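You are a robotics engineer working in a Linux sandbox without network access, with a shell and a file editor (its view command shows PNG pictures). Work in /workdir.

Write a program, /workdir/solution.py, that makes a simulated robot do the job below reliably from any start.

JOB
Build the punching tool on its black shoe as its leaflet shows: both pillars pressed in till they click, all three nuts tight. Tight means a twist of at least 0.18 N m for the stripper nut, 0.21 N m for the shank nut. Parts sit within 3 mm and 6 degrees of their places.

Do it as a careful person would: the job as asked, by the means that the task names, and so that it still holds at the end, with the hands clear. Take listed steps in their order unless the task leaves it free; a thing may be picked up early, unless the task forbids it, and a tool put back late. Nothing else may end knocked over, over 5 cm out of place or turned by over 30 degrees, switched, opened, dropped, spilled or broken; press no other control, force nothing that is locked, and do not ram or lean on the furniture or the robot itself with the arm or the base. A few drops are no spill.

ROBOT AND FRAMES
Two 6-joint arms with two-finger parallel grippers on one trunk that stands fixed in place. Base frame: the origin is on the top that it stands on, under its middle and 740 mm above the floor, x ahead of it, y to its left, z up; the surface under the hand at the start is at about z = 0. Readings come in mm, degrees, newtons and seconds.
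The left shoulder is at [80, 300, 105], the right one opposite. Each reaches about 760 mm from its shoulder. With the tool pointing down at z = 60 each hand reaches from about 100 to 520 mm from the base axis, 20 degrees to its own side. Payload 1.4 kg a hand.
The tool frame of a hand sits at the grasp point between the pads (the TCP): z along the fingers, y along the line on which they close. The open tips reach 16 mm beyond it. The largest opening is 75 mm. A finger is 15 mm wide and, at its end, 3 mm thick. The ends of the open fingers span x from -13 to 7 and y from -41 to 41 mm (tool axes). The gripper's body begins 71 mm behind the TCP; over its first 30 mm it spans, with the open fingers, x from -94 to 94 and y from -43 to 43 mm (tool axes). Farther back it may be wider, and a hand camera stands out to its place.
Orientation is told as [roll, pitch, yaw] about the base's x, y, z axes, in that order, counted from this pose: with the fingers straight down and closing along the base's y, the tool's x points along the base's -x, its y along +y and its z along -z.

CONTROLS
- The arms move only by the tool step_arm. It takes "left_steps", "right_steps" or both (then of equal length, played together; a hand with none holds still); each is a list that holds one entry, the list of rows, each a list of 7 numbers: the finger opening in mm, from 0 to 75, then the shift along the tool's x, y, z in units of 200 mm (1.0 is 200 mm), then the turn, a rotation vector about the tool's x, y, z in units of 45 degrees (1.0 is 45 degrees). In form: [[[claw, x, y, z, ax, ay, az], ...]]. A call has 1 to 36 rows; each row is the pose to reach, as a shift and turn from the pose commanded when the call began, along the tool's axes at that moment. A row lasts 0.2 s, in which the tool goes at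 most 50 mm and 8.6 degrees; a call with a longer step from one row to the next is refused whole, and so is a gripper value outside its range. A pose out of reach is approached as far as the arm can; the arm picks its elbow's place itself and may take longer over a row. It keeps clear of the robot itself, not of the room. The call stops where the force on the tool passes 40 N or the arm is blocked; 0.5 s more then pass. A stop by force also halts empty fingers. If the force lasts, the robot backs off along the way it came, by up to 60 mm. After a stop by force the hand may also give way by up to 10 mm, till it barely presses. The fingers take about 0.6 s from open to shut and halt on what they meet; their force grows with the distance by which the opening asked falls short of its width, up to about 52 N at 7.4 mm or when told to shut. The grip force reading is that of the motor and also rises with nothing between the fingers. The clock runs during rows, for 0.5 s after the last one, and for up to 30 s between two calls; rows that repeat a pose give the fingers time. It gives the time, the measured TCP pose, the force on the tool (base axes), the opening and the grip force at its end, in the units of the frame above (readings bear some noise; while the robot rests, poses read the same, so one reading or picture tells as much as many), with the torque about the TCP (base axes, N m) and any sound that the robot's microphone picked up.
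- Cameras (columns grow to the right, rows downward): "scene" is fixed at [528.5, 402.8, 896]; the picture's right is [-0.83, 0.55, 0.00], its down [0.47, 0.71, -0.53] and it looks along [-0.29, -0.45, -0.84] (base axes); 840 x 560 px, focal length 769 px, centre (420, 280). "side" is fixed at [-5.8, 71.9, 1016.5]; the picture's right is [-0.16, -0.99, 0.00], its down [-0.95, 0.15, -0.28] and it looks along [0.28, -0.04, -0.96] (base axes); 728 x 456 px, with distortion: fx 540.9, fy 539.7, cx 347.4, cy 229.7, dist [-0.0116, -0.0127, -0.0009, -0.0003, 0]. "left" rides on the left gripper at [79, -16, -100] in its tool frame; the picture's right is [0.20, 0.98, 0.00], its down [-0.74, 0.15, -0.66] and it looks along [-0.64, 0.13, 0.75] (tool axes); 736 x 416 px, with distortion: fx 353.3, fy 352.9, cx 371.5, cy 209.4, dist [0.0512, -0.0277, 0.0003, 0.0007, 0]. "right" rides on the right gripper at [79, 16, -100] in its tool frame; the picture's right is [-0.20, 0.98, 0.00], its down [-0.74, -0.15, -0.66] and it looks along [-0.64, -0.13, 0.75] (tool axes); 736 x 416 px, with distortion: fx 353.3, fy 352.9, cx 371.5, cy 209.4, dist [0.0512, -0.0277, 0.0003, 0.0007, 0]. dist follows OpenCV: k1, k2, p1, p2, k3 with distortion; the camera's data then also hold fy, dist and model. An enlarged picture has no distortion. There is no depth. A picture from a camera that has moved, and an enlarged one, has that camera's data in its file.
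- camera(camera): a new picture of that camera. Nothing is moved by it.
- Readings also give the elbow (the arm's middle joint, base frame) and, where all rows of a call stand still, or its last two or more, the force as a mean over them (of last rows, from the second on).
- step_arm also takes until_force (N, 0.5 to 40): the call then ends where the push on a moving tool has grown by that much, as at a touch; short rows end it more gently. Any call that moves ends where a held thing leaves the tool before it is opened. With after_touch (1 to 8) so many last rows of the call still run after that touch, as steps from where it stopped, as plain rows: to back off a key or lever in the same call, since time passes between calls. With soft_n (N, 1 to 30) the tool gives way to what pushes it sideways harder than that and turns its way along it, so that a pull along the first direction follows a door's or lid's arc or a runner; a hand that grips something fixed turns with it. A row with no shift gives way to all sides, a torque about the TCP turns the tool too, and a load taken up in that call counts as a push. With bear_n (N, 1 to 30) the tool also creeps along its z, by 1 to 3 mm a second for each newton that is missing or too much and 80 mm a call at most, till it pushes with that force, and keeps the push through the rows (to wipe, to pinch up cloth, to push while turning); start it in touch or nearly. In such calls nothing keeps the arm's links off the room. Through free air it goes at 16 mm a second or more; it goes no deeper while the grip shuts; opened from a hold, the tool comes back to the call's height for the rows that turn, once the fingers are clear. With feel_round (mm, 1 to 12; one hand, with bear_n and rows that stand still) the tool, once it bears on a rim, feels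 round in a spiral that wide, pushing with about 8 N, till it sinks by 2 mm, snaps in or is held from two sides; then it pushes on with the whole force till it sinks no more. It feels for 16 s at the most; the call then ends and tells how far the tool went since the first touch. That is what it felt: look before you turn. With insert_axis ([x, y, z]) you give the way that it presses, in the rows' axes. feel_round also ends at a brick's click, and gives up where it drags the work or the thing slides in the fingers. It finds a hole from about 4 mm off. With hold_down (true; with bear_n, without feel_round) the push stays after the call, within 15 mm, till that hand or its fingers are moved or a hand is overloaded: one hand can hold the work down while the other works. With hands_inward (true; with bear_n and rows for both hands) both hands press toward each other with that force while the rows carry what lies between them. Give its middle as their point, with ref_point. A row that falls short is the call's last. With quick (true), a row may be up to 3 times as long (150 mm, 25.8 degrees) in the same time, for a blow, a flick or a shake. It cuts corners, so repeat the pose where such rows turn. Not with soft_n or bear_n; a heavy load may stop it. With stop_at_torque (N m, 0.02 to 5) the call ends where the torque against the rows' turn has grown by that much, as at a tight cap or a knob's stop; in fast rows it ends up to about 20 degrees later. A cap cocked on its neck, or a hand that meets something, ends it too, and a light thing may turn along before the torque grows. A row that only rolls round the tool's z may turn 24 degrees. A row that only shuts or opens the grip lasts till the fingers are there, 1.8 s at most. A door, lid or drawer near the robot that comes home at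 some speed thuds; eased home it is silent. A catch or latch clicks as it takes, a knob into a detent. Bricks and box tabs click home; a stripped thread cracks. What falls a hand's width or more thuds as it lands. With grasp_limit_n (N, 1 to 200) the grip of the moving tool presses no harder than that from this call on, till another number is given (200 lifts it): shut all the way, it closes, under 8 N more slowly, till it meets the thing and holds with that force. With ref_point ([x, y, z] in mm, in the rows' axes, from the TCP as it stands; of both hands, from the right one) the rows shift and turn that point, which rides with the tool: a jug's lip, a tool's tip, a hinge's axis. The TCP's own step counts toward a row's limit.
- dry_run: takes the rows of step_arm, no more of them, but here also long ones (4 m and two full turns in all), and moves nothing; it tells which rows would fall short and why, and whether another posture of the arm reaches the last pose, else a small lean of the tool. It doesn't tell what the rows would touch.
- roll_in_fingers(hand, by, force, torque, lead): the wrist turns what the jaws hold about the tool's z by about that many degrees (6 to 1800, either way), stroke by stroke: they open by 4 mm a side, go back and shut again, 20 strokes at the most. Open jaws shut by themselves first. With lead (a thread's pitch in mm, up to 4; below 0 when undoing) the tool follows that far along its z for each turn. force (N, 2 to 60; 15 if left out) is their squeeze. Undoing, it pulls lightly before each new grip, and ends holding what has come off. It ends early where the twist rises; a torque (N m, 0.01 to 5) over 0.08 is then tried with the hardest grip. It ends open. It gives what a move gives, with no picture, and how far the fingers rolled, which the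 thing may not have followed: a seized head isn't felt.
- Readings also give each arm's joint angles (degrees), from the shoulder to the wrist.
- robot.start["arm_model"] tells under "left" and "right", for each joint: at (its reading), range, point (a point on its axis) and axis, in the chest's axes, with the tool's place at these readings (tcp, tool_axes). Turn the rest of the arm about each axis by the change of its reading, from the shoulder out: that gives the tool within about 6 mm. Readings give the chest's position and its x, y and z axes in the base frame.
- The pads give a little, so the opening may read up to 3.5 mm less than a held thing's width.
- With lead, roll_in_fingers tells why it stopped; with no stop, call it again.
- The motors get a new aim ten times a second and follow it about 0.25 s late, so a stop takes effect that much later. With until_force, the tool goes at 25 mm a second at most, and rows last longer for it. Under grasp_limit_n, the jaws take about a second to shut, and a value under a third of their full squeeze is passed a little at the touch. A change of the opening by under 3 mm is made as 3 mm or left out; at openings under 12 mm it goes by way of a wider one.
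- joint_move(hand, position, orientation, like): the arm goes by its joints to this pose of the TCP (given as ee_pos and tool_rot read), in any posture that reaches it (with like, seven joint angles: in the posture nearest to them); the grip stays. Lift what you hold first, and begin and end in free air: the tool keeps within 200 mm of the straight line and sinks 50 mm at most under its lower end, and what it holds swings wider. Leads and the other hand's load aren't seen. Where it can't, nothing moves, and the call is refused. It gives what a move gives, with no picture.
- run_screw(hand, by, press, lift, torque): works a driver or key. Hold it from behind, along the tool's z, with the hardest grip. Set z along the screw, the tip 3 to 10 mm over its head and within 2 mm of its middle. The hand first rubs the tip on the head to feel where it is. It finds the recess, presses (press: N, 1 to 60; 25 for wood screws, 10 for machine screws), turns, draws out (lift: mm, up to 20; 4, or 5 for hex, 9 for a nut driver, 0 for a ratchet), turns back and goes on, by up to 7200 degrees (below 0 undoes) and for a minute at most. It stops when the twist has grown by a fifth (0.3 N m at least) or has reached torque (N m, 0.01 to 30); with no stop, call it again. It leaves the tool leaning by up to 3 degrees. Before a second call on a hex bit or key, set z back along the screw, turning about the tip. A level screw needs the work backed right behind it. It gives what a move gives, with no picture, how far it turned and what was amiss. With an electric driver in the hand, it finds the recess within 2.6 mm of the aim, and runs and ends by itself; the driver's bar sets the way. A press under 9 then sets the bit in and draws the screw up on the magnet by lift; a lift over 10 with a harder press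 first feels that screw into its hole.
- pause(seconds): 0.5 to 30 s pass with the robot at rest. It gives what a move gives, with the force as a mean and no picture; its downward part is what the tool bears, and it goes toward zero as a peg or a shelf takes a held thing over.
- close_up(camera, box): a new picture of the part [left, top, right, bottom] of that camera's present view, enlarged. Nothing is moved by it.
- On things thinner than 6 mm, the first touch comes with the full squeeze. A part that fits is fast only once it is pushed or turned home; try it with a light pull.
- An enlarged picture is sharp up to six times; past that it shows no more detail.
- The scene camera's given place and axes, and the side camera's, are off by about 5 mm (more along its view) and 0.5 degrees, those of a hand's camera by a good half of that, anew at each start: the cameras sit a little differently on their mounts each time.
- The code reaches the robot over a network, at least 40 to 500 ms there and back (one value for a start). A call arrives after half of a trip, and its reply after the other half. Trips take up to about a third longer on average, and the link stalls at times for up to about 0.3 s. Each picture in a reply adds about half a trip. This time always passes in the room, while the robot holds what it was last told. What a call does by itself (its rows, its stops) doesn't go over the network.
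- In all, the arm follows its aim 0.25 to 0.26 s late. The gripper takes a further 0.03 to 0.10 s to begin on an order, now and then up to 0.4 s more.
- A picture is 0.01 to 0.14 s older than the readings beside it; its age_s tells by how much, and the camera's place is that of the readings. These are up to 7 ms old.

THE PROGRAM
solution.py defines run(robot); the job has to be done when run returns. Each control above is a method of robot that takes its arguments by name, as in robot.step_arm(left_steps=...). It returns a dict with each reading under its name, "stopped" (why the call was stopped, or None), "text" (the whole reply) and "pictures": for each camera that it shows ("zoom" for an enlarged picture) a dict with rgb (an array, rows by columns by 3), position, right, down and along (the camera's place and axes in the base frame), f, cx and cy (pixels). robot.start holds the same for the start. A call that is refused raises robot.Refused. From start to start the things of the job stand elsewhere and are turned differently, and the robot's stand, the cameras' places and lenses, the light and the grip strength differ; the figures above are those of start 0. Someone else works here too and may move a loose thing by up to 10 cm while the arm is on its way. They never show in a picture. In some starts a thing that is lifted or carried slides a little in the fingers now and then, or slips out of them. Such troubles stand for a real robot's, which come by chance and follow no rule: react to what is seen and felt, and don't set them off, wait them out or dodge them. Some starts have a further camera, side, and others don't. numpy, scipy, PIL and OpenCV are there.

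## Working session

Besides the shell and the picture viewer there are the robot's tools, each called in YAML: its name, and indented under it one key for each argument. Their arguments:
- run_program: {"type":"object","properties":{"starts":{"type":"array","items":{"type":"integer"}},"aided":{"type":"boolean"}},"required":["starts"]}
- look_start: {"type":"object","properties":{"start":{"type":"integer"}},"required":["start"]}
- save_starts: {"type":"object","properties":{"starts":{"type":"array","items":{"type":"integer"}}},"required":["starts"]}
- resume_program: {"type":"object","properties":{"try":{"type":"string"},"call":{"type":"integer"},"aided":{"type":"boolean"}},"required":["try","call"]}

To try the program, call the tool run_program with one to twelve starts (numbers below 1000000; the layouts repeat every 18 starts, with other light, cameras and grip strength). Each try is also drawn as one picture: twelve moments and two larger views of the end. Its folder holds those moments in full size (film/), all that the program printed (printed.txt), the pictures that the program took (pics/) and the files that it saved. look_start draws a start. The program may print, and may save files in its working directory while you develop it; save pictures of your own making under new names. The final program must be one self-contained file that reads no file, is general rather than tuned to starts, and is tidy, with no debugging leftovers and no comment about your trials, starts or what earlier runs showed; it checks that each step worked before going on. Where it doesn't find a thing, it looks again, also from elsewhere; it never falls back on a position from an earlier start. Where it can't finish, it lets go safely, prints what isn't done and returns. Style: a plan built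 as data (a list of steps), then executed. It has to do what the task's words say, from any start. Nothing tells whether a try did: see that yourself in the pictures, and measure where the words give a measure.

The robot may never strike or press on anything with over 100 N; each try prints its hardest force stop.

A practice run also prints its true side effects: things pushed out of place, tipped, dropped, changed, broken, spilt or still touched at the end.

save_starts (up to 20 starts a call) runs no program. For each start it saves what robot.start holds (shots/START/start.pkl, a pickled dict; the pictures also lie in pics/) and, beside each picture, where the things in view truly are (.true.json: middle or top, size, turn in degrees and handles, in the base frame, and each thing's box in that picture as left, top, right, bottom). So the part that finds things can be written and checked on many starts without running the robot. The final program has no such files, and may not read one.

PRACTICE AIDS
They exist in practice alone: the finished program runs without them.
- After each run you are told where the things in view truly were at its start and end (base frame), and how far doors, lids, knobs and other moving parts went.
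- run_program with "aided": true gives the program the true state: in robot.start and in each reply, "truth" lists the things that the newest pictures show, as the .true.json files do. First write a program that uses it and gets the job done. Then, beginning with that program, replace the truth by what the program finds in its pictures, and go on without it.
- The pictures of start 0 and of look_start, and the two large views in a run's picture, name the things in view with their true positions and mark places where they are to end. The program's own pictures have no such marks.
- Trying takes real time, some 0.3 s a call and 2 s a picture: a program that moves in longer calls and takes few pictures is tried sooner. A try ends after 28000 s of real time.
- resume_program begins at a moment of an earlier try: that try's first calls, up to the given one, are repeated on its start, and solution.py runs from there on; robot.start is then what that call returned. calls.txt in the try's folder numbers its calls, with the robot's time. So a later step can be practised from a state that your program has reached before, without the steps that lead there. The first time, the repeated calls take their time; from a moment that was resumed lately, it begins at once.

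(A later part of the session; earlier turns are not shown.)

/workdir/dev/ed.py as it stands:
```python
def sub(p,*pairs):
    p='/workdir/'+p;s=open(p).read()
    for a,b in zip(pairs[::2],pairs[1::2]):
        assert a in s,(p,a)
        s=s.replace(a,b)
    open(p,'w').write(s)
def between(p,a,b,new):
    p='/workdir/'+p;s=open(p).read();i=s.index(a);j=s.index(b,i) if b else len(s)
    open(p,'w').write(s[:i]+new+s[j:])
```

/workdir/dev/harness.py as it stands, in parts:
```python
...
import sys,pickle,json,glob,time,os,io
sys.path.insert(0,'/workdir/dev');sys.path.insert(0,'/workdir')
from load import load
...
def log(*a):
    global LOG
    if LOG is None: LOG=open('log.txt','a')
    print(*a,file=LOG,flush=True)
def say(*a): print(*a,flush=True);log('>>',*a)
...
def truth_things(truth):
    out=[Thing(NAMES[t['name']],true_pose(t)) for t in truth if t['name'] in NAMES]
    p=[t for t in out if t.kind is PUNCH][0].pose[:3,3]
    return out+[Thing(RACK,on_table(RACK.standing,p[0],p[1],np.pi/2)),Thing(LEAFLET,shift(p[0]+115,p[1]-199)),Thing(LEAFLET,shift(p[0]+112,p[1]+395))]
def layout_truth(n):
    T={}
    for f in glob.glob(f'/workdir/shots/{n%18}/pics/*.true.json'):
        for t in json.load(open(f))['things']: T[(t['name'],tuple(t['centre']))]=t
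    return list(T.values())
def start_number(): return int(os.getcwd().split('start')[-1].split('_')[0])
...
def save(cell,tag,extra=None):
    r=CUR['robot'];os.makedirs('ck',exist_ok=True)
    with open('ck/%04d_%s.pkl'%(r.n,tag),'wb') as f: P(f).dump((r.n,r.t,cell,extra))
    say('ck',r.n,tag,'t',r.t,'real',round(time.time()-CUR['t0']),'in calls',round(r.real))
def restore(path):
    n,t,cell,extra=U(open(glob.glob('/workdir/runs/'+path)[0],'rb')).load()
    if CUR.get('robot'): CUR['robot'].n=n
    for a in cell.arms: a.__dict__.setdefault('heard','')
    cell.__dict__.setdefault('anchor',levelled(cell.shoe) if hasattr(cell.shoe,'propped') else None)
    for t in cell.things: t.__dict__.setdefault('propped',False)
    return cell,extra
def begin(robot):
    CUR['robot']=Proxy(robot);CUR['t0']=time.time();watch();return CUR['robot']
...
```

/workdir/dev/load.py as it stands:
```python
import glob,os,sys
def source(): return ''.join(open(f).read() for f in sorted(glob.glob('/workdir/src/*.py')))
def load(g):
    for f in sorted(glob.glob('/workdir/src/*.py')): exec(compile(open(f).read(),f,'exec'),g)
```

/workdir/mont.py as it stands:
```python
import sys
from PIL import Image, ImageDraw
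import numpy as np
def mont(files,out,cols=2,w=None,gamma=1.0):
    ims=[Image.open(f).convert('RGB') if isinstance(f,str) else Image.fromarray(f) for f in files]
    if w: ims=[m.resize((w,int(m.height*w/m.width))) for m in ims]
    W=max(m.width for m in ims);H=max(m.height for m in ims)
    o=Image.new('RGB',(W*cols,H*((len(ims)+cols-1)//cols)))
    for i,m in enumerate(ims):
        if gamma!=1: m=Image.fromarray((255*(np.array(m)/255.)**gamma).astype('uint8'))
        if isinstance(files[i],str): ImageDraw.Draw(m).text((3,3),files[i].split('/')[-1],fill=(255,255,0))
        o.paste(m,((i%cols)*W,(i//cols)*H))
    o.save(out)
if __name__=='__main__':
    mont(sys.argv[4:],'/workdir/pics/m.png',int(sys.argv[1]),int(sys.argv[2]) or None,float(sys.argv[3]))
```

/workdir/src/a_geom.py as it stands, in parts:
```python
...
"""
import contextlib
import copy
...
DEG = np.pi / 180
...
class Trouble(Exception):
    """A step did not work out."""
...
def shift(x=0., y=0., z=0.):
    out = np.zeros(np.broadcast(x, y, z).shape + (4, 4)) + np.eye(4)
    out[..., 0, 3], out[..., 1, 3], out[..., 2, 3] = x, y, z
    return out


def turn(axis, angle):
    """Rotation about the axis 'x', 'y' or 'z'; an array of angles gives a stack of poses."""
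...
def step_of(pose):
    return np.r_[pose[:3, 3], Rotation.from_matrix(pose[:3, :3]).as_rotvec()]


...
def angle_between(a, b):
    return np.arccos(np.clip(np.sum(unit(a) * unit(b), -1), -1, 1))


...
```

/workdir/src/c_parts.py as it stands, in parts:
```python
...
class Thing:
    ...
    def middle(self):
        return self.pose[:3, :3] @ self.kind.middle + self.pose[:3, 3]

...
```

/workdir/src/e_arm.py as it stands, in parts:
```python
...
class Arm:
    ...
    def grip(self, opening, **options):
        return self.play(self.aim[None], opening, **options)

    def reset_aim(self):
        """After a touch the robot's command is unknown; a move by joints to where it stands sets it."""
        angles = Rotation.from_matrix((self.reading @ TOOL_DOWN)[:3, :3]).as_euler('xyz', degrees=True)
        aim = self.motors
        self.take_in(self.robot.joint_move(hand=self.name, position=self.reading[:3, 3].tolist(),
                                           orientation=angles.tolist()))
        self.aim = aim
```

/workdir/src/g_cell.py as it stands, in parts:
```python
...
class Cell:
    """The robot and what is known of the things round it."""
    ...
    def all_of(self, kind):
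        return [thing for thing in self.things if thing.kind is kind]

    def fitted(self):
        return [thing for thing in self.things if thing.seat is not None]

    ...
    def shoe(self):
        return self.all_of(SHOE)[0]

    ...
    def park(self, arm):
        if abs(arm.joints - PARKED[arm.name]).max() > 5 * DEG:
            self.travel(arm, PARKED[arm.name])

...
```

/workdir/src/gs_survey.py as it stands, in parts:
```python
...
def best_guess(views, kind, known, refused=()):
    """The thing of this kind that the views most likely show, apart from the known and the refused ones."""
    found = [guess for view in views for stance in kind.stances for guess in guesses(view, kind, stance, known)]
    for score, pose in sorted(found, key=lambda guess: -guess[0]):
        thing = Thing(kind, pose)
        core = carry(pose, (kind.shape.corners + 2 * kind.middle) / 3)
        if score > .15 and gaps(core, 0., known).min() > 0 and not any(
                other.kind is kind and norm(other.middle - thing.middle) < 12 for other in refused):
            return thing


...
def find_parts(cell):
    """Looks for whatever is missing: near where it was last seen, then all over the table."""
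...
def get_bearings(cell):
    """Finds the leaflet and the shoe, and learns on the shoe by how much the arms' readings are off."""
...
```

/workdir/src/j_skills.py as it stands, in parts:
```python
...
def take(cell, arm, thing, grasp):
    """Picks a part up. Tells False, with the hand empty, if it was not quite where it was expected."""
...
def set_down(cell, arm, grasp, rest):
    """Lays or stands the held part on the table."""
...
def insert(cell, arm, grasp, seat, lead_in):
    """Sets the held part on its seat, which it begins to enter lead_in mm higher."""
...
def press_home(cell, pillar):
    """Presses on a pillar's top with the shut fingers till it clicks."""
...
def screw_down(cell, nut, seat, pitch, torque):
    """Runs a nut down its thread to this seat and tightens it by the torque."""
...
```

```bash
cd /workdir; cat > src/k_plan.py <<'EOF'


# ---------------------------------------------------------------- the steps of the job

def lose(cell, thing):
    """Forgets a part that is not where it was thought to be, so that it is looked for."""
    cell.things.remove(thing)
    cell.last_seen = thing.middle


def mount(cell, kind, seats, lead_in):
    """Brings a loose part of this kind to a seat that is still free; it begins to enter lead_in mm above it."""
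    taken = [thing.seat[:2, 3] for thing in cell.fitted() if thing.kind is kind]
    seats = [seat for seat in seats if not any(np.allclose(seat[:2, 3], place) for place in taken)]
    for _ in range(12):
        find_parts(cell)
        leg = next_leg(cell, [thing for thing in cell.loose() if thing.kind is kind], seats, lead_in)
        if not take(cell, leg.arm, leg.thing, leg.grasp):
            continue
        if leg.end.seat is None:
            set_down(cell, leg.arm, leg.grasp, leg.end.pose)
        else:
            return insert(cell, leg.arm, leg.grasp, leg.end.seat, lead_in)
    raise Trouble(f'the {kind.name} does not get to its seat')


def not_yet_fast(cell, kind):
    return next(thing for thing in cell.fitted() if thing.kind is kind and not thing.fast)


def tighten(cell, kind, height, pitch, torque):
    nut = not_yet_fast(cell, kind)
    screw_down(cell, nut, shift(*nut.seat[:2, 3], height), pitch, torque)
    nut.fast = True


def click_in(cell, height):
    pillar = not_yet_fast(cell, PILLAR)
    press_home(cell, pillar)
    pillar.seat, pillar.fast = shift(*pillar.seat[:2, 3], height), True
    pillar.pose = cell.shoe.pose @ pillar.seat


def clear_hands(cell):
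    for arm in cell.arms:
        cell.park(arm)


def recover(cell):
    """Gets both hands free and empty after a step has gone wrong."""
    for arm in cell.arms:
        arm.reset_aim()
        if arm.held:
            arm.grip(0, grasp_limit_n=200)
            if arm.width < arm.grasp.width - 6:
                lose(cell, arm.held)
                arm.held = None
        cell.retreat(arm)
        if arm.held:
            put_aside(cell, arm)
        cell.park(arm)
    if cell.shoe_in_doubt:
        find_shoe_again(cell)


Step = collections.namedtuple('Step', 'what action arguments', defaults=[()])
STUDS = [shift(0, sign * STUD_Y, 50) for sign in (-1, 1)]
BORES = [shift(sign * BORE_X, 0, 6) for sign in (-1, 1)]
COLLARS = [shift(sign * BORE_X, 0, 24) for sign in (-1, 1)]

PLAN = [
    Step('find the shoe', get_bearings),
    Step('find the parts', find_parts),
    Step('set the die into the shoe', mount, (DIE, [shift(z=10)], 10)),
    Step('lay the stripper bar on the studs', mount, (BAR, [shift(z=34) @ turn('z', np.pi / 2)], 21)),
    Step('put on the first stripper nut', mount, (NUT, STUDS, 5)),
    Step('tighten the first stripper nut', tighten, (NUT, 44, 1., .18)),
    Step('put on the second stripper nut', mount, (NUT, STUDS, 5)),
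    Step('tighten the second stripper nut', tighten, (NUT, 44, 1., .18)),
    Step('stand the first pillar in its bore', mount, (PILLAR, BORES, 14)),
    Step('press the first pillar till it clicks', click_in, (5,)),
    Step('stand the second pillar in its bore', mount, (PILLAR, BORES, 14)),
    Step('press the second pillar till it clicks', click_in, (5,)),
    Step('slip the first spring over its pillar', mount, (SPRING, COLLARS, 80)),
    Step('slip the second spring over its pillar', mount, (SPRING, COLLARS, 80)),
    Step('slide the punch plate onto the pillars', mount, (PLATE, [shift(z=68)], 36)),
    Step('drop the punch through the plate', mount, (PUNCH, [shift(z=39)], 55)),
    Step('put on the shank nut', mount, (SHANK, [shift(z=91)], 13)),
    Step('tighten the shank nut', tighten, (SHANK, 85, 1.5, .21)),
    Step('take the hands clear', clear_hands),
]
ATTEMPTS = 5


def carry_out(cell, step):
    """Tries a step, and again after putting right what went wrong. Tells whether it got done."""
    for attempt in range(ATTEMPTS):
        try:
            if attempt:
                recover(cell)
            step.action(cell, *step.arguments)
            return True
        except (Trouble, cell.robot.Refused) as trouble:
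            print(f'{step.what}: {trouble}')
    return False


def run(robot):
    cell = Cell(robot)
    for done, step in enumerate(PLAN):
        if not carry_out(cell, step):
            with contextlib.suppress(Trouble, robot.Refused):
                recover(cell)
            print('Not done:', '; '.join(step.what for step in PLAN[done:]))
            return
    print('The punching tool is built.')
EOF
sed -i 's/^import contextlib/import collections\nimport contextlib/' src/a_geom.py
cat > solution.py <<'EOF'
import sys;sys.path.insert(0,'/workdir/dev')
from xp import *
def run(robot):
    robot=begin(robot);c=Cell(robot)
    T=truth_things(layout_truth(start_number()))
    f0=G['inspect']
    def insp(cell,thing,*a,**k):
        m=thing.middle;r=f0(cell,thing,*a,**k);log('INSPECT',thing.kind.name,m,thing.middle,r,thing.propped);return r
    G['inspect']=insp
    try:
        get_bearings(c);save(c,'bear')
        find_parts(c);save(c,'found')
    except Trouble as e: say('TROUBLE',e)
    Gg=c.shoe.pose@inv([t for t in T if t.kind is SHOE][0].pose);o=[]
    for t in c.things:
        L=[x for x in T if x.kind is t.kind]
        if L:
            x=min(L,key=lambda x:norm(x.middle-t.middle));d=t.middle-Thing(t.kind,Gg@x.pose).middle
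            o.append('%s%s %s%s'%(t.kind.name[-5:],'P'*t.propped,np.rint(d).astype(int),'' if t.upright else ' a%d'%(angle_between(t.pose[:3,2],x.pose[:3,2])/DEG)))
    say(' '.join(o))
EOF
python - <<'EOF'
import sys;sys.path.insert(0,'/workdir/dev')
from ed import *
sub('src/gs_survey.py',"if score > .15 and","if score > (.28 if kind is SHOE else .15) and")
EOF
```

```text
(no output)
```

run_program:
  starts: [18,19,22,27,32,34]

```text
start 18: the program crashed; ended at 221 s after 102 calls; force stops 0; side effects: none; picture: runs/025_start18/film.png
truly, at the start (base frame, mm): die shoe middle [330.0, -50.0, 28.0], turned -90.0 degrees; die spring middle [231.0, -39.0, 22.0], turned -11.0 degrees; die spring middle [476.0, -7.0, 22.0], turned -32.0 degrees; round die middle [217.0, 118.0, 11.0], turned -98.0 degrees; stripper bar middle [277.0, -242.0, 5.0], turned -111.0 degrees; punch plate middle [112.0, -110.0, 13.0], turned 135.0 degrees; round punch middle [400.0, 145.0, 37.0], turned -90.0 degrees; guide pillar middle [443.0, 104.0, 11.0], turned -83.0 degrees; stripper nut middle [479.0, -284.0, 7.0], turned -78.0 degrees; guide pillar middle [442.0, -199.0, 11.0], turned 160.0 degrees; stripper nut middle [394.0, -292.0, 7.0], turned 89.0 degrees; shank nut middle [241.0, -105.0, 15.0], turned -55.0 degrees; round stone middle [384.0, 322.0, 10.0], turned -90.0 degrees; hexagon stone middle [386.0, 378.0, 9.0], turned -76.0 degrees; small round stone middle [332.0, 350.0, 9.0], turned -90.0 degrees; necklace leaflet middle [609.0, 540.0, 133.0], turned -90.0 degrees
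truly, at the end (base frame, mm): die shoe middle [330.0, -50.0, 28.0], turned -90.0 degrees; die spring middle [231.0, -39.0, 22.0], turned -11.0 degrees; die spring middle [476.0, -7.0, 22.0], turned -32.0 degrees; round die middle [217.0, 118.0, 11.0], turned -98.0 degrees; stripper bar middle [277.0, -242.0, 5.0], turned -111.0 degrees; punch plate middle [112.0, -110.0, 13.0], turned 135.0 degrees; round punch middle [400.0, 145.0, 37.0], turned -90.0 degrees; guide pillar middle [443.0, 104.0, 11.0], turned -83.0 degrees; stripper nut middle [479.0, -284.0, 7.0], turned -78.0 degrees; guide pillar middle [442.0, -199.0, 11.0], turned 160.0 degrees; stripper nut middle [394.0, -292.0, 7.0], turned 89.0 degrees; shank nut middle [241.0, -105.0, 15.0], turned -55.0 degrees; round stone middle [384.0, 322.0, 10.0], turned -90.0 degrees; small round stone middle [332.0, 350.0, 9.0], turned -90.0 degrees; hexagon stone middle [386.0, 378.0, 9.0], turned -76.0 degrees; square stone middle [280.0, 380.0, 9.0], turned -70.0 degrees
ck 38 bear t 84.4 real 87 in calls 56
ck 102 found t 220.5 real 292 in calls 138
Traceback (most recent call last):
  File "solution.py", line 19, in run
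    o.append('%s%s %s%s'%(t.kind.name[-5:],'P'*t.propped,np.rint(d).astype(int),'' if t.upright else ' a%d'%(angle_between(t.pose[:3,2],x.pose[:3,2])/DEG)))
                                           ~~~^~~~~~~~~~
TypeError: can't multiply sequence by non-int of type 'numpy.bool'

start 19: the program ran to its end; ended at 35 s after 22 calls; force stops 0; side effects: none; picture: runs/025_start19/film.png
truly, at the start (base frame, mm): die shoe middle [295.0, -7.0, 28.0], turned -164.0 degrees; die spring middle [159.0, 119.0, 22.0], turned 37.0 degrees; die spring middle [143.0, 15.0, 22.0], turned 134.0 degrees; round die middle [382.0, 171.0, 11.0], turned 156.0 degrees; stripper bar middle [-10.0, -200.0, 5.0], turned 168.0 degrees; punch plate middle [262.0, -430.0, 13.0], turned -9.0 degrees; round punch middle [300.0, 145.0, 37.0], turned -90.0 degrees; guide pillar middle [343.0, 178.0, 11.0], turned 162.0 degrees; stripper nut middle [334.0, -258.0, 7.0], turned 46.0 degrees; guide pillar middle [136.0, -80.0, 11.0], turned -148.0 degrees; stripper nut middle [185.0, -158.0, 7.0], turned 145.0 degrees; shank nut middle [289.0, -159.0, 15.0], turned -136.0 degrees; round stone middle [284.0, 322.0, 10.0], turned -90.0 degrees; hexagon stone middle [286.0, 378.0, 9.0], turned -76.0 degrees; small round stone middle [232.0, 350.0, 9.0], turned -90.0 degrees; hexagon stone middle [178.0, 320.0, 9.0], turned -50.0 degrees
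truly, at the end (base frame, mm): die shoe middle [295.0, -7.0, 28.0], turned -164.0 degrees; die spring middle [159.0, 119.0, 22.0], turned 37.0 degrees; die spring middle [143.0, 15.0, 22.0], turned 134.0 degrees; round die middle [382.0, 171.0, 11.0], turned 156.0 degrees; stripper bar middle [-10.0, -200.0, 5.0], turned 168.0 degrees; punch plate middle [262.0, -430.0, 13.0], turned -9.0 degrees; round punch middle [300.0, 145.0, 37.0], turned -90.0 degrees; guide pillar middle [343.0, 178.0, 11.0], turned 162.0 degrees; stripper nut middle [334.0, -258.0, 7.0], turned 46.0 degrees; guide pillar middle [136.0, -80.0, 11.0], turned -148.0 degrees; stripper nut middle [185.0, -158.0, 7.0], turned 145.0 degrees; shank nut middle [289.0, -159.0, 15.0], turned -136.0 degrees; punching tool leaflet middle [509.0, -50.0, 133.0], turned -90.0 degrees; round stone middle [284.0, 322.0, 10.0], turned -90.0 degrees; hexagon stone middle [178.0, 320.0, 9.0], turned -50.0 degrees; small round stone middle [232.0, 350.0, 9.0], turned -90.0 degrees
TROUBLE no clear way for the arm
aflet [445 -83   0] shoe [0 0 0]

start 22: the program crashed; ended at 247 s after 100 calls; force stops 0; side effects: none; picture: runs/025_start22/film.png
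truly, at the start (base frame, mm): die shoe middle [324.0, -172.0, 28.0], turned -89.0 degrees; die spring middle [473.0, 90.0, 22.0], turned -54.0 degrees; die spring middle [215.0, -190.0, 22.0], turned -120.0 degrees; round die middle [341.0, 153.0, 11.0], turned 73.0 degrees; stripper bar middle [270.0, -318.0, 5.0], turned 172.0 degrees; punch plate middle [176.0, -421.0, 13.0], turned -69.0 degrees; round punch middle [400.0, 45.0, 37.0], turned -90.0 degrees; guide pillar middle [431.0, -28.0, 11.0], turned -144.0 degrees; stripper nut middle [417.0, -160.0, 7.0], turned -113.0 degrees; guide pillar middle [249.0, 60.0, 11.0], turned -86.0 degrees; stripper nut middle [425.0, -227.0, 7.0], turned 93.0 degrees; shank nut middle [378.0, -431.0, 15.0], turned 151.0 degrees; hexagon stone middle [386.0, 278.0, 9.0], turned -76.0 degrees; round stone middle [384.0, 222.0, 10.0], turned -90.0 degrees; small round stone middle [332.0, 250.0, 9.0], turned -90.0 degrees; square stone middle [280.0, 280.0, 9.0], turned -70.0 degrees
truly, at the end (base frame, mm): die shoe middle [324.0, -172.0, 28.0], turned -89.0 degrees; die spring middle [473.0, 90.0, 22.0], turned -54.0 degrees; die spring middle [215.0, -190.0, 22.0], turned -120.0 degrees; round die middle [341.0, 153.0, 11.0], turned 73.0 degrees; stripper bar middle [270.0, -318.0, 5.0], turned 172.0 degrees; punch plate middle [176.0, -421.0, 13.0], turned -69.0 degrees; round punch middle [400.0, 45.0, 37.0], turned -90.0 degrees; guide pillar middle [431.0, -28.0, 11.0], turned -144.0 degrees; stripper nut middle [417.0, -160.0, 7.0], turned -113.0 degrees; guide pillar middle [249.0, 60.0, 11.0], turned -86.0 degrees; stripper nut middle [425.0, -227.0, 7.0], turned 93.0 degrees; shank nut middle [378.0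, -431.0, 15.0], turned 151.0 degrees; hexagon stone middle [278.0, 220.0, 9.0], turned -50.0 degrees; square stone middle [280.0, 280.0, 9.0], turned -70.0 degrees; small round stone middle [332.0, 250.0, 9.0], turned -90.0 degrees; round stone middle [384.0, 222.0, 10.0], turned -90.0 degrees
ck 38 bear t 88.6 real 89 in calls 56
ck 100 found t 246.1 real 334 in calls 147
Traceback (most recent call last):
  File "solution.py", line 19, in run
    o.append('%s%s %s%s'%(t.kind.name[-5:],'P'*t.propped,np.rint(d).astype(int),'' if t.upright else ' a%d'%(angle_between(t.pose[:3,2],x.pose[:3,2])/DEG)))
                                           ~~~^~~~~~~~~~
TypeError: can't multiply sequence by non-int of type 'numpy.bool'

start 27: the program crashed; ended at 201 s after 83 calls; force stops 0; side effects: none; picture: runs/025_start27/film.png
truly, at the start (base frame, mm): die shoe middle [200.0, -8.0, 28.0], turned 87.0 degrees; die spring middle [347.0, -41.0, 22.0], turned 172.0 degrees; die spring middle [437.0, 158.0, 22.0], turned 15.0 degrees; round die middle [449.0, 264.0, 11.0], turned 133.0 degrees; stripper bar middle [338.0, -186.0, 5.0], turned 154.0 degrees; punch plate middle [190.0, -195.0, 13.0], turned 20.0 degrees; round punch middle [350.0, 145.0, 37.0], turned -90.0 degrees; guide pillar middle [169.0, 151.0, 11.0], turned -138.0 degrees; stripper nut middle [290.0, -77.0, 7.0], turned -13.0 degrees; guide pillar middle [358.0, 260.0, 11.0], turned 34.0 degrees; stripper nut middle [220.0, -284.0, 7.0], turned 62.0 degrees; shank nut middle [262.0, -439.0, 15.0], turned -95.0 degrees; round stone middle [334.0, 322.0, 10.0], turned -90.0 degrees; hexagon stone middle [336.0, 378.0, 9.0], turned -76.0 degrees; small round stone middle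 [282.0, 350.0, 9.0], turned -90.0 degrees; hexagon stone middle [228.0, 320.0, 9.0], turned -50.0 degrees
truly, at the end (base frame, mm): die shoe middle [200.0, -8.0, 28.0], turned 87.0 degrees; die spring middle [347.0, -41.0, 22.0], turned 172.0 degrees; die spring middle [437.0, 158.0, 22.0], turned 15.0 degrees; round die middle [449.0, 264.0, 11.0], turned 133.0 degrees; stripper bar middle [338.0, -186.0, 5.0], turned 154.0 degrees; punch plate middle [190.0, -195.0, 13.0], turned 20.0 degrees; round punch middle [350.0, 145.0, 37.0], turned -90.0 degrees; guide pillar middle [169.0, 151.0, 11.0], turned -138.0 degrees; stripper nut middle [290.0, -77.0, 7.0], turned -13.0 degrees; guide pillar middle [358.0, 260.0, 11.0], turned 34.0 degrees; stripper nut middle [220.0, -284.0, 7.0], turned 62.0 degrees; shank nut middle [262.0, -439.0, 15.0], turned -95.0 degrees; square stone middle [230.0, 380.0, 9.0], turned -70.0 degrees; hexagon stone middle [228.0, 320.0, 9.0], turned -50.0 degrees; small round stone middle [282.0, 350.0, 9.0], turned -90.0 degrees; round stone middle [334.0, 322.0, 10.0], turned -90.0 degrees
ck 38 bear t 89.2 real 87 in calls 50
TROUBLE no clear way for the arm
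Traceback (most recent call last):
  File "solution.py", line 19, in run
    o.append('%s%s %s%s'%(t.kind.name[-5:],'P'*t.propped,np.rint(d).astype(int),'' if t.upright else ' a%d'%(angle_between(t.pose[:3,2],x.pose[:3,2])/DEG)))
                                           ~~~^~~~~~~~~~
TypeError: can't multiply sequence by non-int of type 'numpy.bool'

start 32: the program ran to its end; ended at 197 s after 98 calls; force stops 0; side effects: none; picture: runs/025_start32/film.png
truly, at the start (base frame, mm): die shoe middle [330.0, -50.0, 28.0], turned -90.0 degrees; die spring middle [469.0, 74.0, 22.0], turned 147.0 degrees; die spring middle [120.0, -108.0, 22.0], turned -10.0 degrees; round die middle [153.0, -46.0, 11.0], turned -81.0 degrees; stripper bar middle [221.0, -17.0, 5.0], turned 15.0 degrees; punch plate middle [377.0, -231.0, 13.0], turned -94.0 degrees; round punch middle [400.0, 145.0, 37.0], turned -90.0 degrees; guide pillar middle [150.0, 6.0, 20.0], turned 91.0 degrees; stripper nut middle [407.0, 19.0, 7.0], turned 133.0 degrees; guide pillar middle [166.0, 184.0, 11.0], turned 67.0 degrees; stripper nut middle [311.0, -337.0, 7.0], turned -179.0 degrees; shank nut middle [260.0, -198.0, 15.0], turned 44.0 degrees; round stone middle [384.0, 322.0, 10.0], turned -90.0 degrees; hexagon stone middle [386.0, 378.0, 9.0], turned -76.0 degrees; small round stone middle [332.0, 350.0, 9.0], turned -90.0 degrees; hexagon stone middle [278.0, 320.0, 9.0], turned -50.0 degrees
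truly, at the end (base frame, mm): die shoe middle [330.0, -50.0, 28.0], turned -90.0 degrees; die spring middle [469.0, 74.0, 22.0], turned 147.0 degrees; die spring middle [120.0, -108.0, 22.0], turned -10.0 degrees; round die middle [153.0, -46.0, 11.0], turned -81.0 degrees; stripper bar middle [221.0, -17.0, 5.0], turned 15.0 degrees; punch plate middle [377.0, -231.0, 13.0], turned -94.0 degrees; round punch middle [400.0, 145.0, 37.0], turned -90.0 degrees; guide pillar middle [150.0, 6.0, 20.0], turned 91.0 degrees; stripper nut middle [407.0, 19.0, 7.0], turned 133.0 degrees; guide pillar middle [166.0, 184.0, 11.0], turned 67.0 degrees; stripper nut middle [311.0, -337.0, 7.0], turned -179.0 degrees; shank nut middle [260.0, -198.0, 15.0], turned 44.0 degrees; hexagon stone middle [278.0, 320.0, 9.0], turned -50.0 degrees; round stone middle [384.0, 322.0, 10.0], turned -90.0 degrees; small round stone middle [332.0, 350.0, 9.0], turned -90.0 degrees; square stone middle [280.0, 380.0, 9.0], turned -70.0 degrees
ck 38 bear t 77.8 real 80 in calls 47
ck 98 found t 196.7 real 280 in calls 120
aflet [567  -9   0] shoe [0 0 0] plate [  96 -363    0] rack [142 394   0] punch [141 391   0] r bar [-218   67    0] r nut [155 139   0] r nut [ -37 -576    0] pring [282 249   0] pring [-421 -117    0] k nut [-140 -297    0] a1 illar [-328  469    0] a0 illar [-349  125    0] a170 die [-121  261    3] a89

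start 34: the program ran to its end; ended at 248 s after 95 calls; force stops 0; side effects: none; picture: runs/025_start34/film.png
truly, at the start (base frame, mm): die shoe middle [340.0, -19.0, 28.0], turned 134.0 degrees; die spring middle [394.0, 294.0, 22.0], turned -177.0 degrees; die spring middle [114.0, 207.0, 22.0], turned 88.0 degrees; round die middle [276.0, 136.0, 11.0], turned 115.0 degrees; stripper bar middle [205.0, -46.0, 5.0], turned -34.0 degrees; punch plate middle [141.0, -147.0, 13.0], turned 13.0 degrees; round punch middle [350.0, 145.0, 37.0], turned -90.0 degrees; guide pillar middle [164.0, 79.0, 11.0], turned 93.0 degrees; stripper nut middle [417.0, -185.0, 7.0], turned -41.0 degrees; guide pillar middle [112.0, 123.0, 11.0], turned 21.0 degrees; stripper nut middle [306.0, -206.0, 7.0], turned 143.0 degrees; shank nut middle [-4.0, -101.0, 15.0], turned -93.0 degrees; round stone middle [334.0, 322.0, 10.0], turned -90.0 degrees; hexagon stone middle [336.0, 378.0, 9.0], turned -76.0 degrees; small round stone middle [282.0, 350.0, 9.0], turned -90.0 degrees; hexagon stone middle [228.0, 320.0, 9.0], turned -50.0 degrees
truly, at the end (base frame, mm): die shoe middle [340.0, -19.0, 28.0], turned 134.0 degrees; die spring middle [394.0, 294.0, 22.0], turned -177.0 degrees; die spring middle [114.0, 207.0, 22.0], turned 88.0 degrees; round die middle [276.0, 136.0, 11.0], turned 115.0 degrees; stripper bar middle [205.0, -46.0, 5.0], turned -34.0 degrees; punch plate middle [141.0, -147.0, 13.0], turned 13.0 degrees; round punch middle [350.0, 145.0, 37.0], turned -90.0 degrees; guide pillar middle [164.0, 79.0, 11.0], turned 93.0 degrees; stripper nut middle [417.0, -185.0, 7.0], turned -41.0 degrees; guide pillar middle [112.0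, 123.0, 11.0], turned 21.0 degrees; stripper nut middle [306.0, -206.0, 7.0], turned 143.0 degrees; shank nut middle [-4.0, -101.0, 15.0], turned -93.0 degrees; hexagon stone middle [228.0, 320.0, 9.0], turned -50.0 degrees; square stone middle [230.0, 380.0, 9.0], turned -70.0 degrees; small round stone middle [282.0, 350.0, 9.0], turned -90.0 degrees; round stone middle [334.0, 322.0, 10.0], turned -90.0 degrees
ck 38 bear t 96.5 real 92 in calls 60
TROUBLE no clear way for the arm
aflet [-3  3  0] shoe [0 0 0] plate [-2 -1  0] rack [0 1 0] punch [-1  1  0] r bar [0 1 0] r nut [ 0 -1  0] r nut [ 1 -1  0] pring [-1  0  0] pring [7 1 0] k nut [-3  1  0] a0 illar [0 0 0] a0 die [-173  102    2] a90
```

```bash
cd /workdir; cat >> dev/harness.py <<'EOF'
def gauge(c,T):
    S=[t for t in T if t.kind is SHOE][0].pose
    if S[:2,0]@c.shoe.pose[:2,0]<0: S=S@turn('z',np.pi)
    return c.shoe.pose@inv(S)
def report(c,T):
    Gg=gauge(c,T);o=['G%s'%np.rint(step_of(Gg)[[0,1,5]]*[1,1,573]).astype(int)]
    for t in c.things:
        L=[x for x in T if x.kind is t.kind]
        if L and t.kind is not SHOE and t.seat is None:
            x=min(L,key=lambda x:norm(x.middle-t.middle));d=t.middle-Thing(t.kind,Gg@x.pose).middle
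            o.append('%s%s%s%s'%(t.kind.name.split()[-1][:5] if t.kind is not SHANK else 'shank','P'*int(t.propped),np.rint(d).astype(int),'' if t.upright else 'a%d'%(angle_between(t.pose[:3,2],x.pose[:3,2])/DEG)))
    return ' '.join(o)
EOF
cat > dev/rep.py <<'EOF'
from harness import *
for f in sorted(glob.glob('/workdir/runs/'+sys.argv[1])):
    c,_=restore(f[len('/workdir/runs/'):]);n=int(f.split('start')[1].split('/')[0].split('_')[0]);print(f.split('runs/')[1],report(c,truth_things(layout_truth(n))),'pole',c.all_of(POLE)[0].middle[:2])
EOF
cd dev; OMP_NUM_THREADS=1 python rep.py '025_*/ck/*'; cd ..; for s in 18 22 27 32 34; do echo == $s; grep -B3 INSPECT runs/025_start$s/log.txt | grep -E "INSPECT|fit" | sed -E 's/ sd \[[^]]*\]//; s/   fit.*sup/  sup/' | tr '\n' ' ' | sed 's/INSPECT/\n/g' | cut -c1-200; echo; done
```

```text
025_start18/ck/0038_bear.pkl G[ 0 -2  2] leafl[1 5 0] pole [0. 0.]
025_start18/ck/0102_found.pkl G[ 0 -2  2] leafl[-8  2  0] plate[-3  2  0] rack[4 0 1] punch[ 3 -1  0] bar[ 0 -2  0] nut[ 2 -1  0] nut[ 1 -2  0] sprin[-1  0  0] sprin[ 1 -1  0] shank[-1  0  0]a0 pilla[ 1 -1  0]a0 die[  77 -230    4]a98 pilla[ 1 -2  0]a0 pole [-0.29 -1.33]
025_start22/ck/0038_bear.pkl G[-3 -1  2] leafl[-19 -43   0] pole [0. 0.]
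025_start22/ck/0100_found.pkl G[-3 -1  2] leafl[-21 -47   0] plate[-4 -5  0] rack[2 1 1] punch[ 3 -1  0] bar[ 0 -1  0] nut[1 0 0] nut[ 2 -1  0] sprin[3 1 0] sprin[0 0 0] shank[ 0 -2  2]a0 pilla[ 1 -1  0]a11 die[184  90   5]a97 pilla[1 2 0]a0 pole [-5.57  0.84]
025_start27/ck/0038_bear.pkl G[-5  2  3] leafl[  0 -11   0] pole [0. 0.]
025_start32/ck/0038_bear.pkl G[-1  0  1] leafl[13 15  0] pole [0. 0.]
025_start32/ck/0098_found.pkl G[-1  0  1] leafl[ 4 -3  0] plate[ 1 -1  0] rack[3 3 0] punch[2 1 0] bar[0 1 0] nut[2 0 0] nut[ 0 -2  0] sprin[4 0 0] sprin[-1  0  0] shank[ 0 -1  0]a1 pilla[1 1 0]a0 pilla[11 14  0]a170 die[233 254   3]a89 pole [-2.52  1.51]
025_start34/ck/0038_bear.pkl G[ 6  2 -5] leafl[-10   9   0] pole [0. 0.]
== 18
  sup [(0.84, 113)] 
 stripper nut [ 395. -295.    9.] [ 396.11 -294.93    8.88] True False   sup [(0.88, 115)] 
 stripper nut [ 480.  -287.5    9. ] [ 481.72 -285.1     8.8 ] True False   sup [(0.81, 210)] 
 stripper bar [ 277.5 -242.5    5. ] [ 278.21 -244.89    4.88] True False   sup [(0.72, 248)]   sup [(0.62, 236)]   sup [(0.53, 256)] 
 pillar [ 442.6  -200.03   10.92] [ 443.55 -200.57   10.84] True False   sup [(0.39, 95)]   sup [(0.52, 112)]   sup [(0.44, 86)] 
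 die [ 280.  -115.    13.5] [ 293.32 -113.04   15.3 ] True False   sup [(0.68, 237)] 
 punch plate [ 111.77 -110.72   13.  ] [ 108.88 -109.91   13.18] True False   sup [(0.74, 226)]   sup [(0.6, 187)]   sup [(0.49, 188)] 
 shank nut [ 240.  -105.    14.5] [ 240.32 -105.84   14.56] True False   sup [(0.72, 123)] 
 spring [230. -40.  22.] [230.22 -40.76  22.13] True False   sup [(0.68, 124)] 
 spring [480.   -7.5  22. ] [476.58  -8.16  21.96] True False   sup [(0.28, 213)] 
 pillar [215.  117.5  49.5] [215.  117.5  49.5] False False   sup [(0.71, 292)] 
 rack [401.03 144.96  17.  ] [402.91 144.34  17.51] True False   sup [(0.81, 184)] 
 punch [401.03 144.96  36.5 ] [402.55 143.17  36.76] True False   sup [(0.37, 176)]   sup [(0.55, 207)]   sup [(0.28, 205)] 
 pillar [444.99 107.61  10.92] [443.01 101.12  11.12] True False 

== 22
  sup [(0.87, 219)]   sup [(0.64, 187)]   sup [(0.57, 187)] 
 shank nut [ 377.5 -435.    14.5] [ 376.28 -433.16   16.85] True False   sup [(0.71, 323)] 
 punch plate [ 174.5  -421.05   13.  ] [ 170.7  -426.59   12.88] True False   sup [(0.61, 226)] 
 stripper bar [ 267.5 -320.     5. ] [ 268.18 -319.77    5.04] True False   sup [(0.77, 115)] 
 stripper nut [ 425.  -227.5    9. ] [ 424.1  -227.71    8.84] True False   sup [(0.72, 72)] 
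 spring [ 212.5 -190.    22. ] [ 212.71 -190.37   22.04] True False   sup [(0.82, 115)] 
 stripper nut [ 415. -160.    9.] [ 415.04 -160.09    8.81] True False   sup [(0.81, 201)]   sup [(0.54, 221)]   sup [(0.36, 221)] 
 pillar [425.07 -32.42  10.92] [428.8  -28.93  10.93] True False   sup [(0.65, 246)] 
 rack [397.87  47.19  17.  ] [398.83  45.67  17.69] True False   sup [(0.79, 181)] 
 punch [397.87  47.19  36.5 ] [399.8   44.06  36.71] True False   sup [(0.6, 114)] 
 spring [475.  90.  22.] [472.78  91.3   22.08] True False   sup [(0.27, 239)] 
 pillar [340.  157.5  49.5] [340.  157.5  49.5] False False   sup [(0.47, 121)]   sup [(0.59, 105)]   sup [(0.52, 106)] 
 die [522.5 245.   13.5] [521.48 242.97  15.67] True False   sup [(0.8, 124)]   sup [(0.61, 202)]   sup [(0.49, 195)] 
 pillar [247.49  60.11  10.92] [246.35  61.58  10.85] True False 

== 27
  sup [(0.9, 187)]   sup [(0.58, 223)]   sup [(0.64, 206)] 
 shank nut [ 262.5 -440.    14.5] [ 262.62 -435.88   21.58] True True   sup [(0.83, 113)] 
 stripper nut [ 217.5 -282.5    9. ] [ 217.95 -283.05    8.78] True False   sup [(0.84, 292)] 
 punch plate [ 187.7  -189.95   13.  ] [ 185.14 -193.32   13.  ] True False   sup [(0.85, 226)] 
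 stripper bar [ 335.  -182.5    5. ] [ 336.09 -184.05    4.85] True False   sup [(0.84, 113)] 
 stripper nut [285.  -72.5   9. ] [286.51 -73.36   8.8 ] True False   sup [(0.77, 74)] 
 spring [345. -40.  22.] [342.32 -38.49  21.95] True False   sup [(0.25, 116)]   sup [(0.26, 93)]   sup [(0.26, 85)] 
 die [72.5 -2.5 13.5] [72.5 -2.5 13.5] False False 

== 32
  sup [(0.86, 98)] 
 stripper nut [ 310. -340.    9.] [ 310.27 -338.6     8.78] True False   sup [(0.66, 319)] 
 punch plate [ 379.18 -229.57   13.  ] [ 377.27 -231.13   13.22] True False   sup [(0.6, 169)]   sup [(0.78, 168)]   sup [(0.8, 165)] 
 shank nut [ 262.5 -202.5   14.5] [ 259.01 -198.73   14.82] True False   sup [(0.67, 118)] 
 spring [ 117.5 -107.5   22. ] [ 117.61 -107.61   22.12] True False   sup [(0.81, 212)] 
 stripper bar [222.5 -17.5   5. ] [219.87 -15.39   4.77] True False   sup [(0.37, 245)]   sup [(0.37, 223)]   sup [(0.26, 238)] 
 pillar [152.51  19.89  10.92] [159.92  19.71  10.91] True False   sup [(0.9, 114)] 
 stripper nut [407.5  20.    9. ] [407.49  20.02   8.7 ] True False   sup [(0.68, 118)] 
 spring [470.  75.  22.] [472.2   74.96  22.17] True False   sup [(0.74, 243)] 
 rack [401.03 144.96  17.  ] [401.81 149.11  17.07] True False   sup [(0.86, 183)] 
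 punch [401.03 144.96  36.5 ] [400.76 146.71  36.53] True False   sup [(0.38, 223)]   sup [(0.56, 246)]   sup [(0.35, 240)] 
 pillar [167.45 184.9   10.92] [165.33 185.62  10.99] True False   sup [(0.25, 54)]   sup [(0.31, 75)]   sup [(0.25, 52)] 
 die [365.  220.   13.5] [384.9  208.36  13.52] True False 

== 34
  sup [(0.86, 99)] 
 stripper nut [ 310.  -207.5    9. ] [ 310.27 -208.19    8.7 ] True False   sup [(0.81, 100)] 
 stripper nut [ 420.  -187.5    9. ] [ 421.97 -188.66    8.91] True False   sup [(0.61, 301)] 
 punch plate [ 144.78 -147.04   13.  ] [ 143.42 -148.     12.84] True False   sup [(0.76, 160)]   sup [(0.57, 178)]   sup [(0.64, 159)] 
 shank nut [   0.  -100.    14.5] [ -1.6  -98.41  14.6 ] True False   sup [(0.65, 227)] 
 stripper bar [210.  -42.5   5. ] [210.22 -45.52   4.94] True False   sup [(0.48, 235)]   sup [(0.32, 247)]   sup [(0.27, 220)] 
 pillar [119.9  127.46  10.92] [119.2  123.31  10.95] True False   sup [(0.28, 219)] 
 pillar [285.  132.5  49.5] [285.  132.5  49.5] False False   sup [(0.71, 231)] 
 rack [356.87 144.96  17.  ] [357.5  144.23  17.28] True False   sup [(0.86, 172)] 
 punch [356.87 144.96  36.5 ] [356.38 144.29  36.65] True False   sup [(0.57, 125)] 
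 spring [120. 205.  22.] [120.67 207.92  22.11] True False 
```

```bash
cd /workdir; for s in 18 22 32 34 27; do awk '/^[0-9]+ /{n=$1} /INSPECT (die|pillar)/{print "'$s'",n,$0}' runs/025_start$s/log.txt; done | cut -c1-110; ls runs/025_start18/fits | tail -30 | tr '\n' ' '
```

```text
18 79 INSPECT pillar [ 442.6  -200.03   10.92] [ 443.55 -200.57   10.84] True False
18 83 INSPECT die [ 280.  -115.    13.5] [ 293.32 -113.04   15.3 ] True False
18 96 INSPECT pillar [215.  117.5  49.5] [215.  117.5  49.5] False False
18 102 INSPECT pillar [444.99 107.61  10.92] [443.01 101.12  11.12] True False
22 85 INSPECT pillar [425.07 -32.42  10.92] [428.8  -28.93  10.93] True False
22 96 INSPECT pillar [340.  157.5  49.5] [340.  157.5  49.5] False False
22 98 INSPECT die [522.5 245.   13.5] [521.48 242.97  15.67] True False
22 100 INSPECT pillar [247.49  60.11  10.92] [246.35  61.58  10.85] True False
32 84 INSPECT pillar [152.51  19.89  10.92] [159.92  19.71  10.91] True False
32 94 INSPECT pillar [167.45 184.9   10.92] [165.33 185.62  10.99] True False
32 98 INSPECT die [365.  220.   13.5] [384.9  208.36  13.52] True False
34 85 INSPECT pillar [119.9  127.46  10.92] [119.2  123.31  10.95] True False
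34 89 INSPECT pillar [285.  132.5  49.5] [285.  132.5  49.5] False False
27 83 INSPECT die [72.5 -2.5 13.5] [72.5 -2.5 13.5] False False
0073.jpg 0073.pkl 0075.jpg 0075.pkl 0077.jpg 0077.pkl 0079.jpg 0079.pkl 0081.jpg 0081.pkl 0083.jpg 0083.pkl 0085.jpg 0085.pkl 0087.jpg 0087.pkl 0089.jpg 0089.pkl 0091.jpg 0091.pkl 0094.jpg 0094.pkl 0096.jpg 0096.pkl 0098.jpg 0098.pkl 0100.jpg 0100.pkl 0102.jpg 0102.pkl 
```

```bash
cd /workdir/runs; python ../mont.py 3 480 1 025_start18/fits/0083.jpg 025_start18/fits/0096.jpg 025_start22/fits/0098.jpg 025_start32/fits/0084.jpg 025_start32/fits/0098.jpg 025_start34/fits/0085.jpg 025_start18/fits/0102.jpg 025_start32/fits/0094.jpg 025_start27/fits/0073.jpg; ls 025_start18/pics | head -5;  tail -4 025_start27/log.txt | cut -c1-200; tail -5 025_start34/log.txt | cut -c1-200; tail -12 025_start19/log.txt | cut -c1-200
```

```text
000_left.json
000_left.png
000_right.json
000_right.png
000_scene.json
   fit [  7.03 -19.93  -0.73] [ 0.6  -1.01 -4.39] sd [0.7  0.84 2.91] sup [(0.26, 93)]
   fit [-13.5   -7.03  -0.16] [-1.54  3.27 -4.64] sd [0.47 0.64 2.16] sup [(0.26, 85)]
INSPECT die [72.5 -2.5 13.5] [72.5 -2.5 13.5] False False
>> TROUBLE no clear way for the arm
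95 close_up {'camera': 'left', 'box': [413, 34, 678, 184]}
   fit [0.67 2.92 0.11] [-0.07  0.23 -0.  ] sd [0.26 0.26 0.57] sup [(0.57, 125)]
INSPECT spring [120. 205.  22.] [120.67 207.92  22.11] True False
>> TROUBLE no clear way for the arm
>> aflet [-3  3  0] shoe [0 0 0] plate [-2 -1  0] rack [0 1 0] punch [-1  1  0] r bar [0 1 0] r nut [ 0 -1  0] r nut [ 1 -1  0] pring [-1  0  0] pring [7 1 0] k nut [-3  1  0] a0 illar [0 0 0] a0 die 
   fit [-1.28  1.39 -3.61] [-1.06  0.62  0.01] sd [0.22 0.2  0.56] sup [(0.72, 382)]
17 step_arm left t 28.3 rows 25  [257.0, 26.0, 169.1] [50.8, -0.9, -74.5] F [-0.8, 1.5, -0.3] T [-0.03, 0.08, 0.04] w 75.0 0.0  
18 close_up {'camera': 'left', 'box': [0, 11, 447, 263]}
   fit [-0.14  0.63  0.08] [-0.11  0.2  -0.1 ] sd [0.19 0.19 0.43] sup [(0.72, 423)]
19 step_arm left t 31.8 rows 10  [348.3, -21.7, 163.9] [26.0, 3.3, -132.9] F [-2.6, 4.1, -2.0] T [-0.06, -0.05, 0.05] w 75.0 0.0  
20 close_up {'camera': 'left', 'box': [0, 0, 500, 283]}
   fit [ 1.47  0.58 -3.05] [-4.66  1.27  0.02] sd [0.23 0.19 0.61] sup [(0.66, 337)]
21 step_arm left t 34.5 rows 6  [245.7, 8.0, 156.8] [52.7, 20.8, -145.0] F [1.3, -1.8, 1.9] T [0.04, 0.08, -0.05] w 75.0 0.1  
22 close_up {'camera': 'left', 'box': [3, 0, 496, 279]}
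   fit [-0.17 -0.46 -1.04] [-0.4   0.46 -0.13] sd [0.2  0.34 0.71] sup [(0.7, 307)]
>> TROUBLE no clear way for the arm
>> aflet [445 -83   0] shoe [0 0 0]
```

View /workdir/pics/m.png

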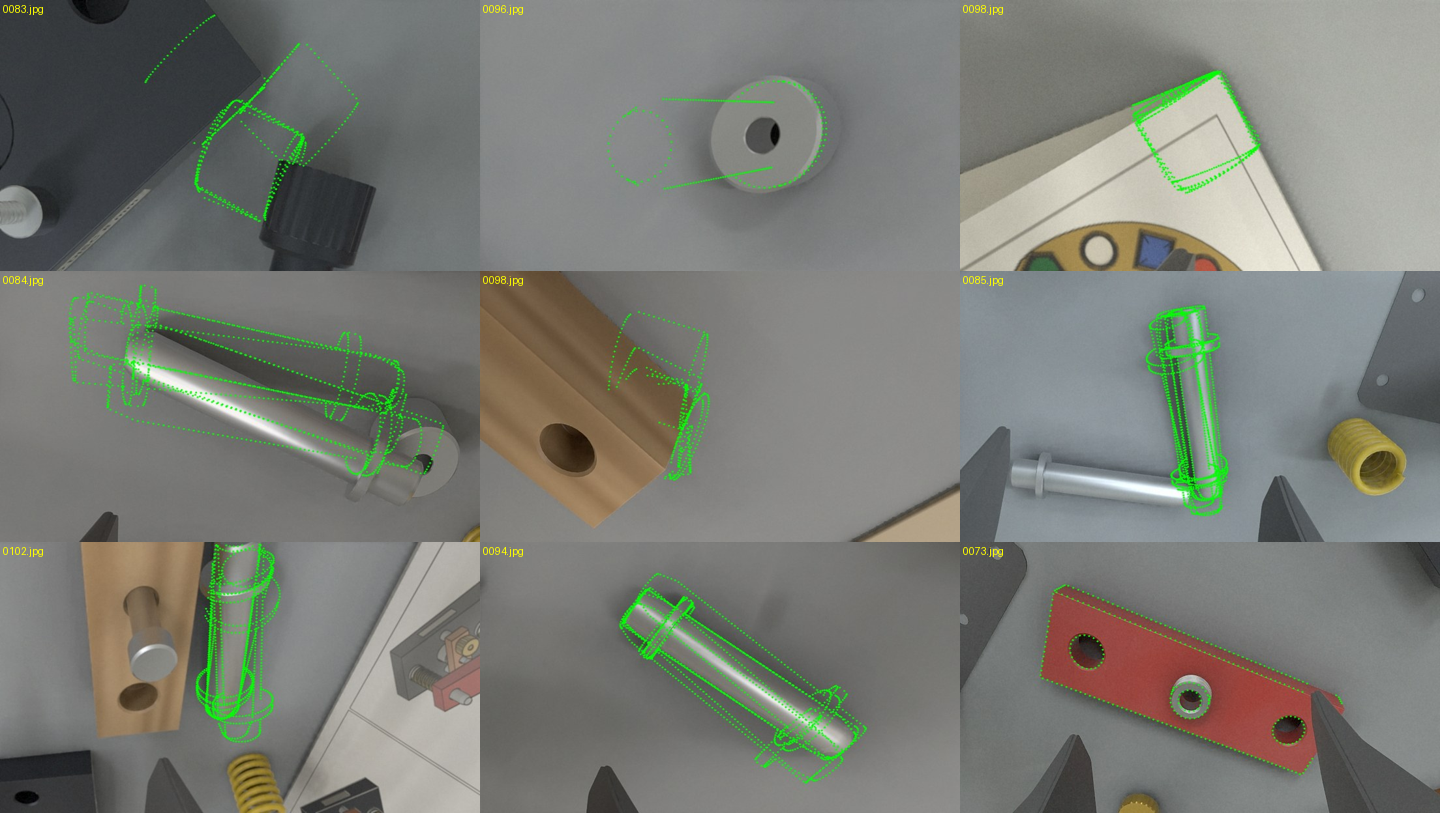

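```bash
cd /workdir; df -h . | tail -1; du -sh runs; ls runs/025_start18/pics | sed -n '7,20p' | tr '\n' ' '; ls runs/025_start18/pics | tail -4; cat runs/025_start18/pics/$(ls runs/025_start18/pics | grep zoom.json | tail -1); ls runs/025_start18/pics | grep -c zoom.png; grep -c close_up runs/025_start18/log.txt
```

```text
/dev/vda        252G  2.3G   79G   3% /
774M	runs
000_side.json 000_side.png 001_zoom.json 001_zoom.png 003_zoom.json 003_zoom.png 006_zoom.json 006_zoom.png 007_zoom.json 007_zoom.png 008_zoom.json 008_zoom.png 009_zoom.json 009_zoom.png 123_zoom.json
123_zoom.png
126_zoom.json
126_zoom.png
{"position": [383.2, 240.2, 180.8], "right": [0.9803, -0.1972, 0.0118], "down": [-0.1127, -0.5088, 0.8534], "along": [-0.1623, -0.838, -0.521], "f": 682.6, "cx": 56.3, "cy": 399.3, "age_s": 0.096}51
51
```

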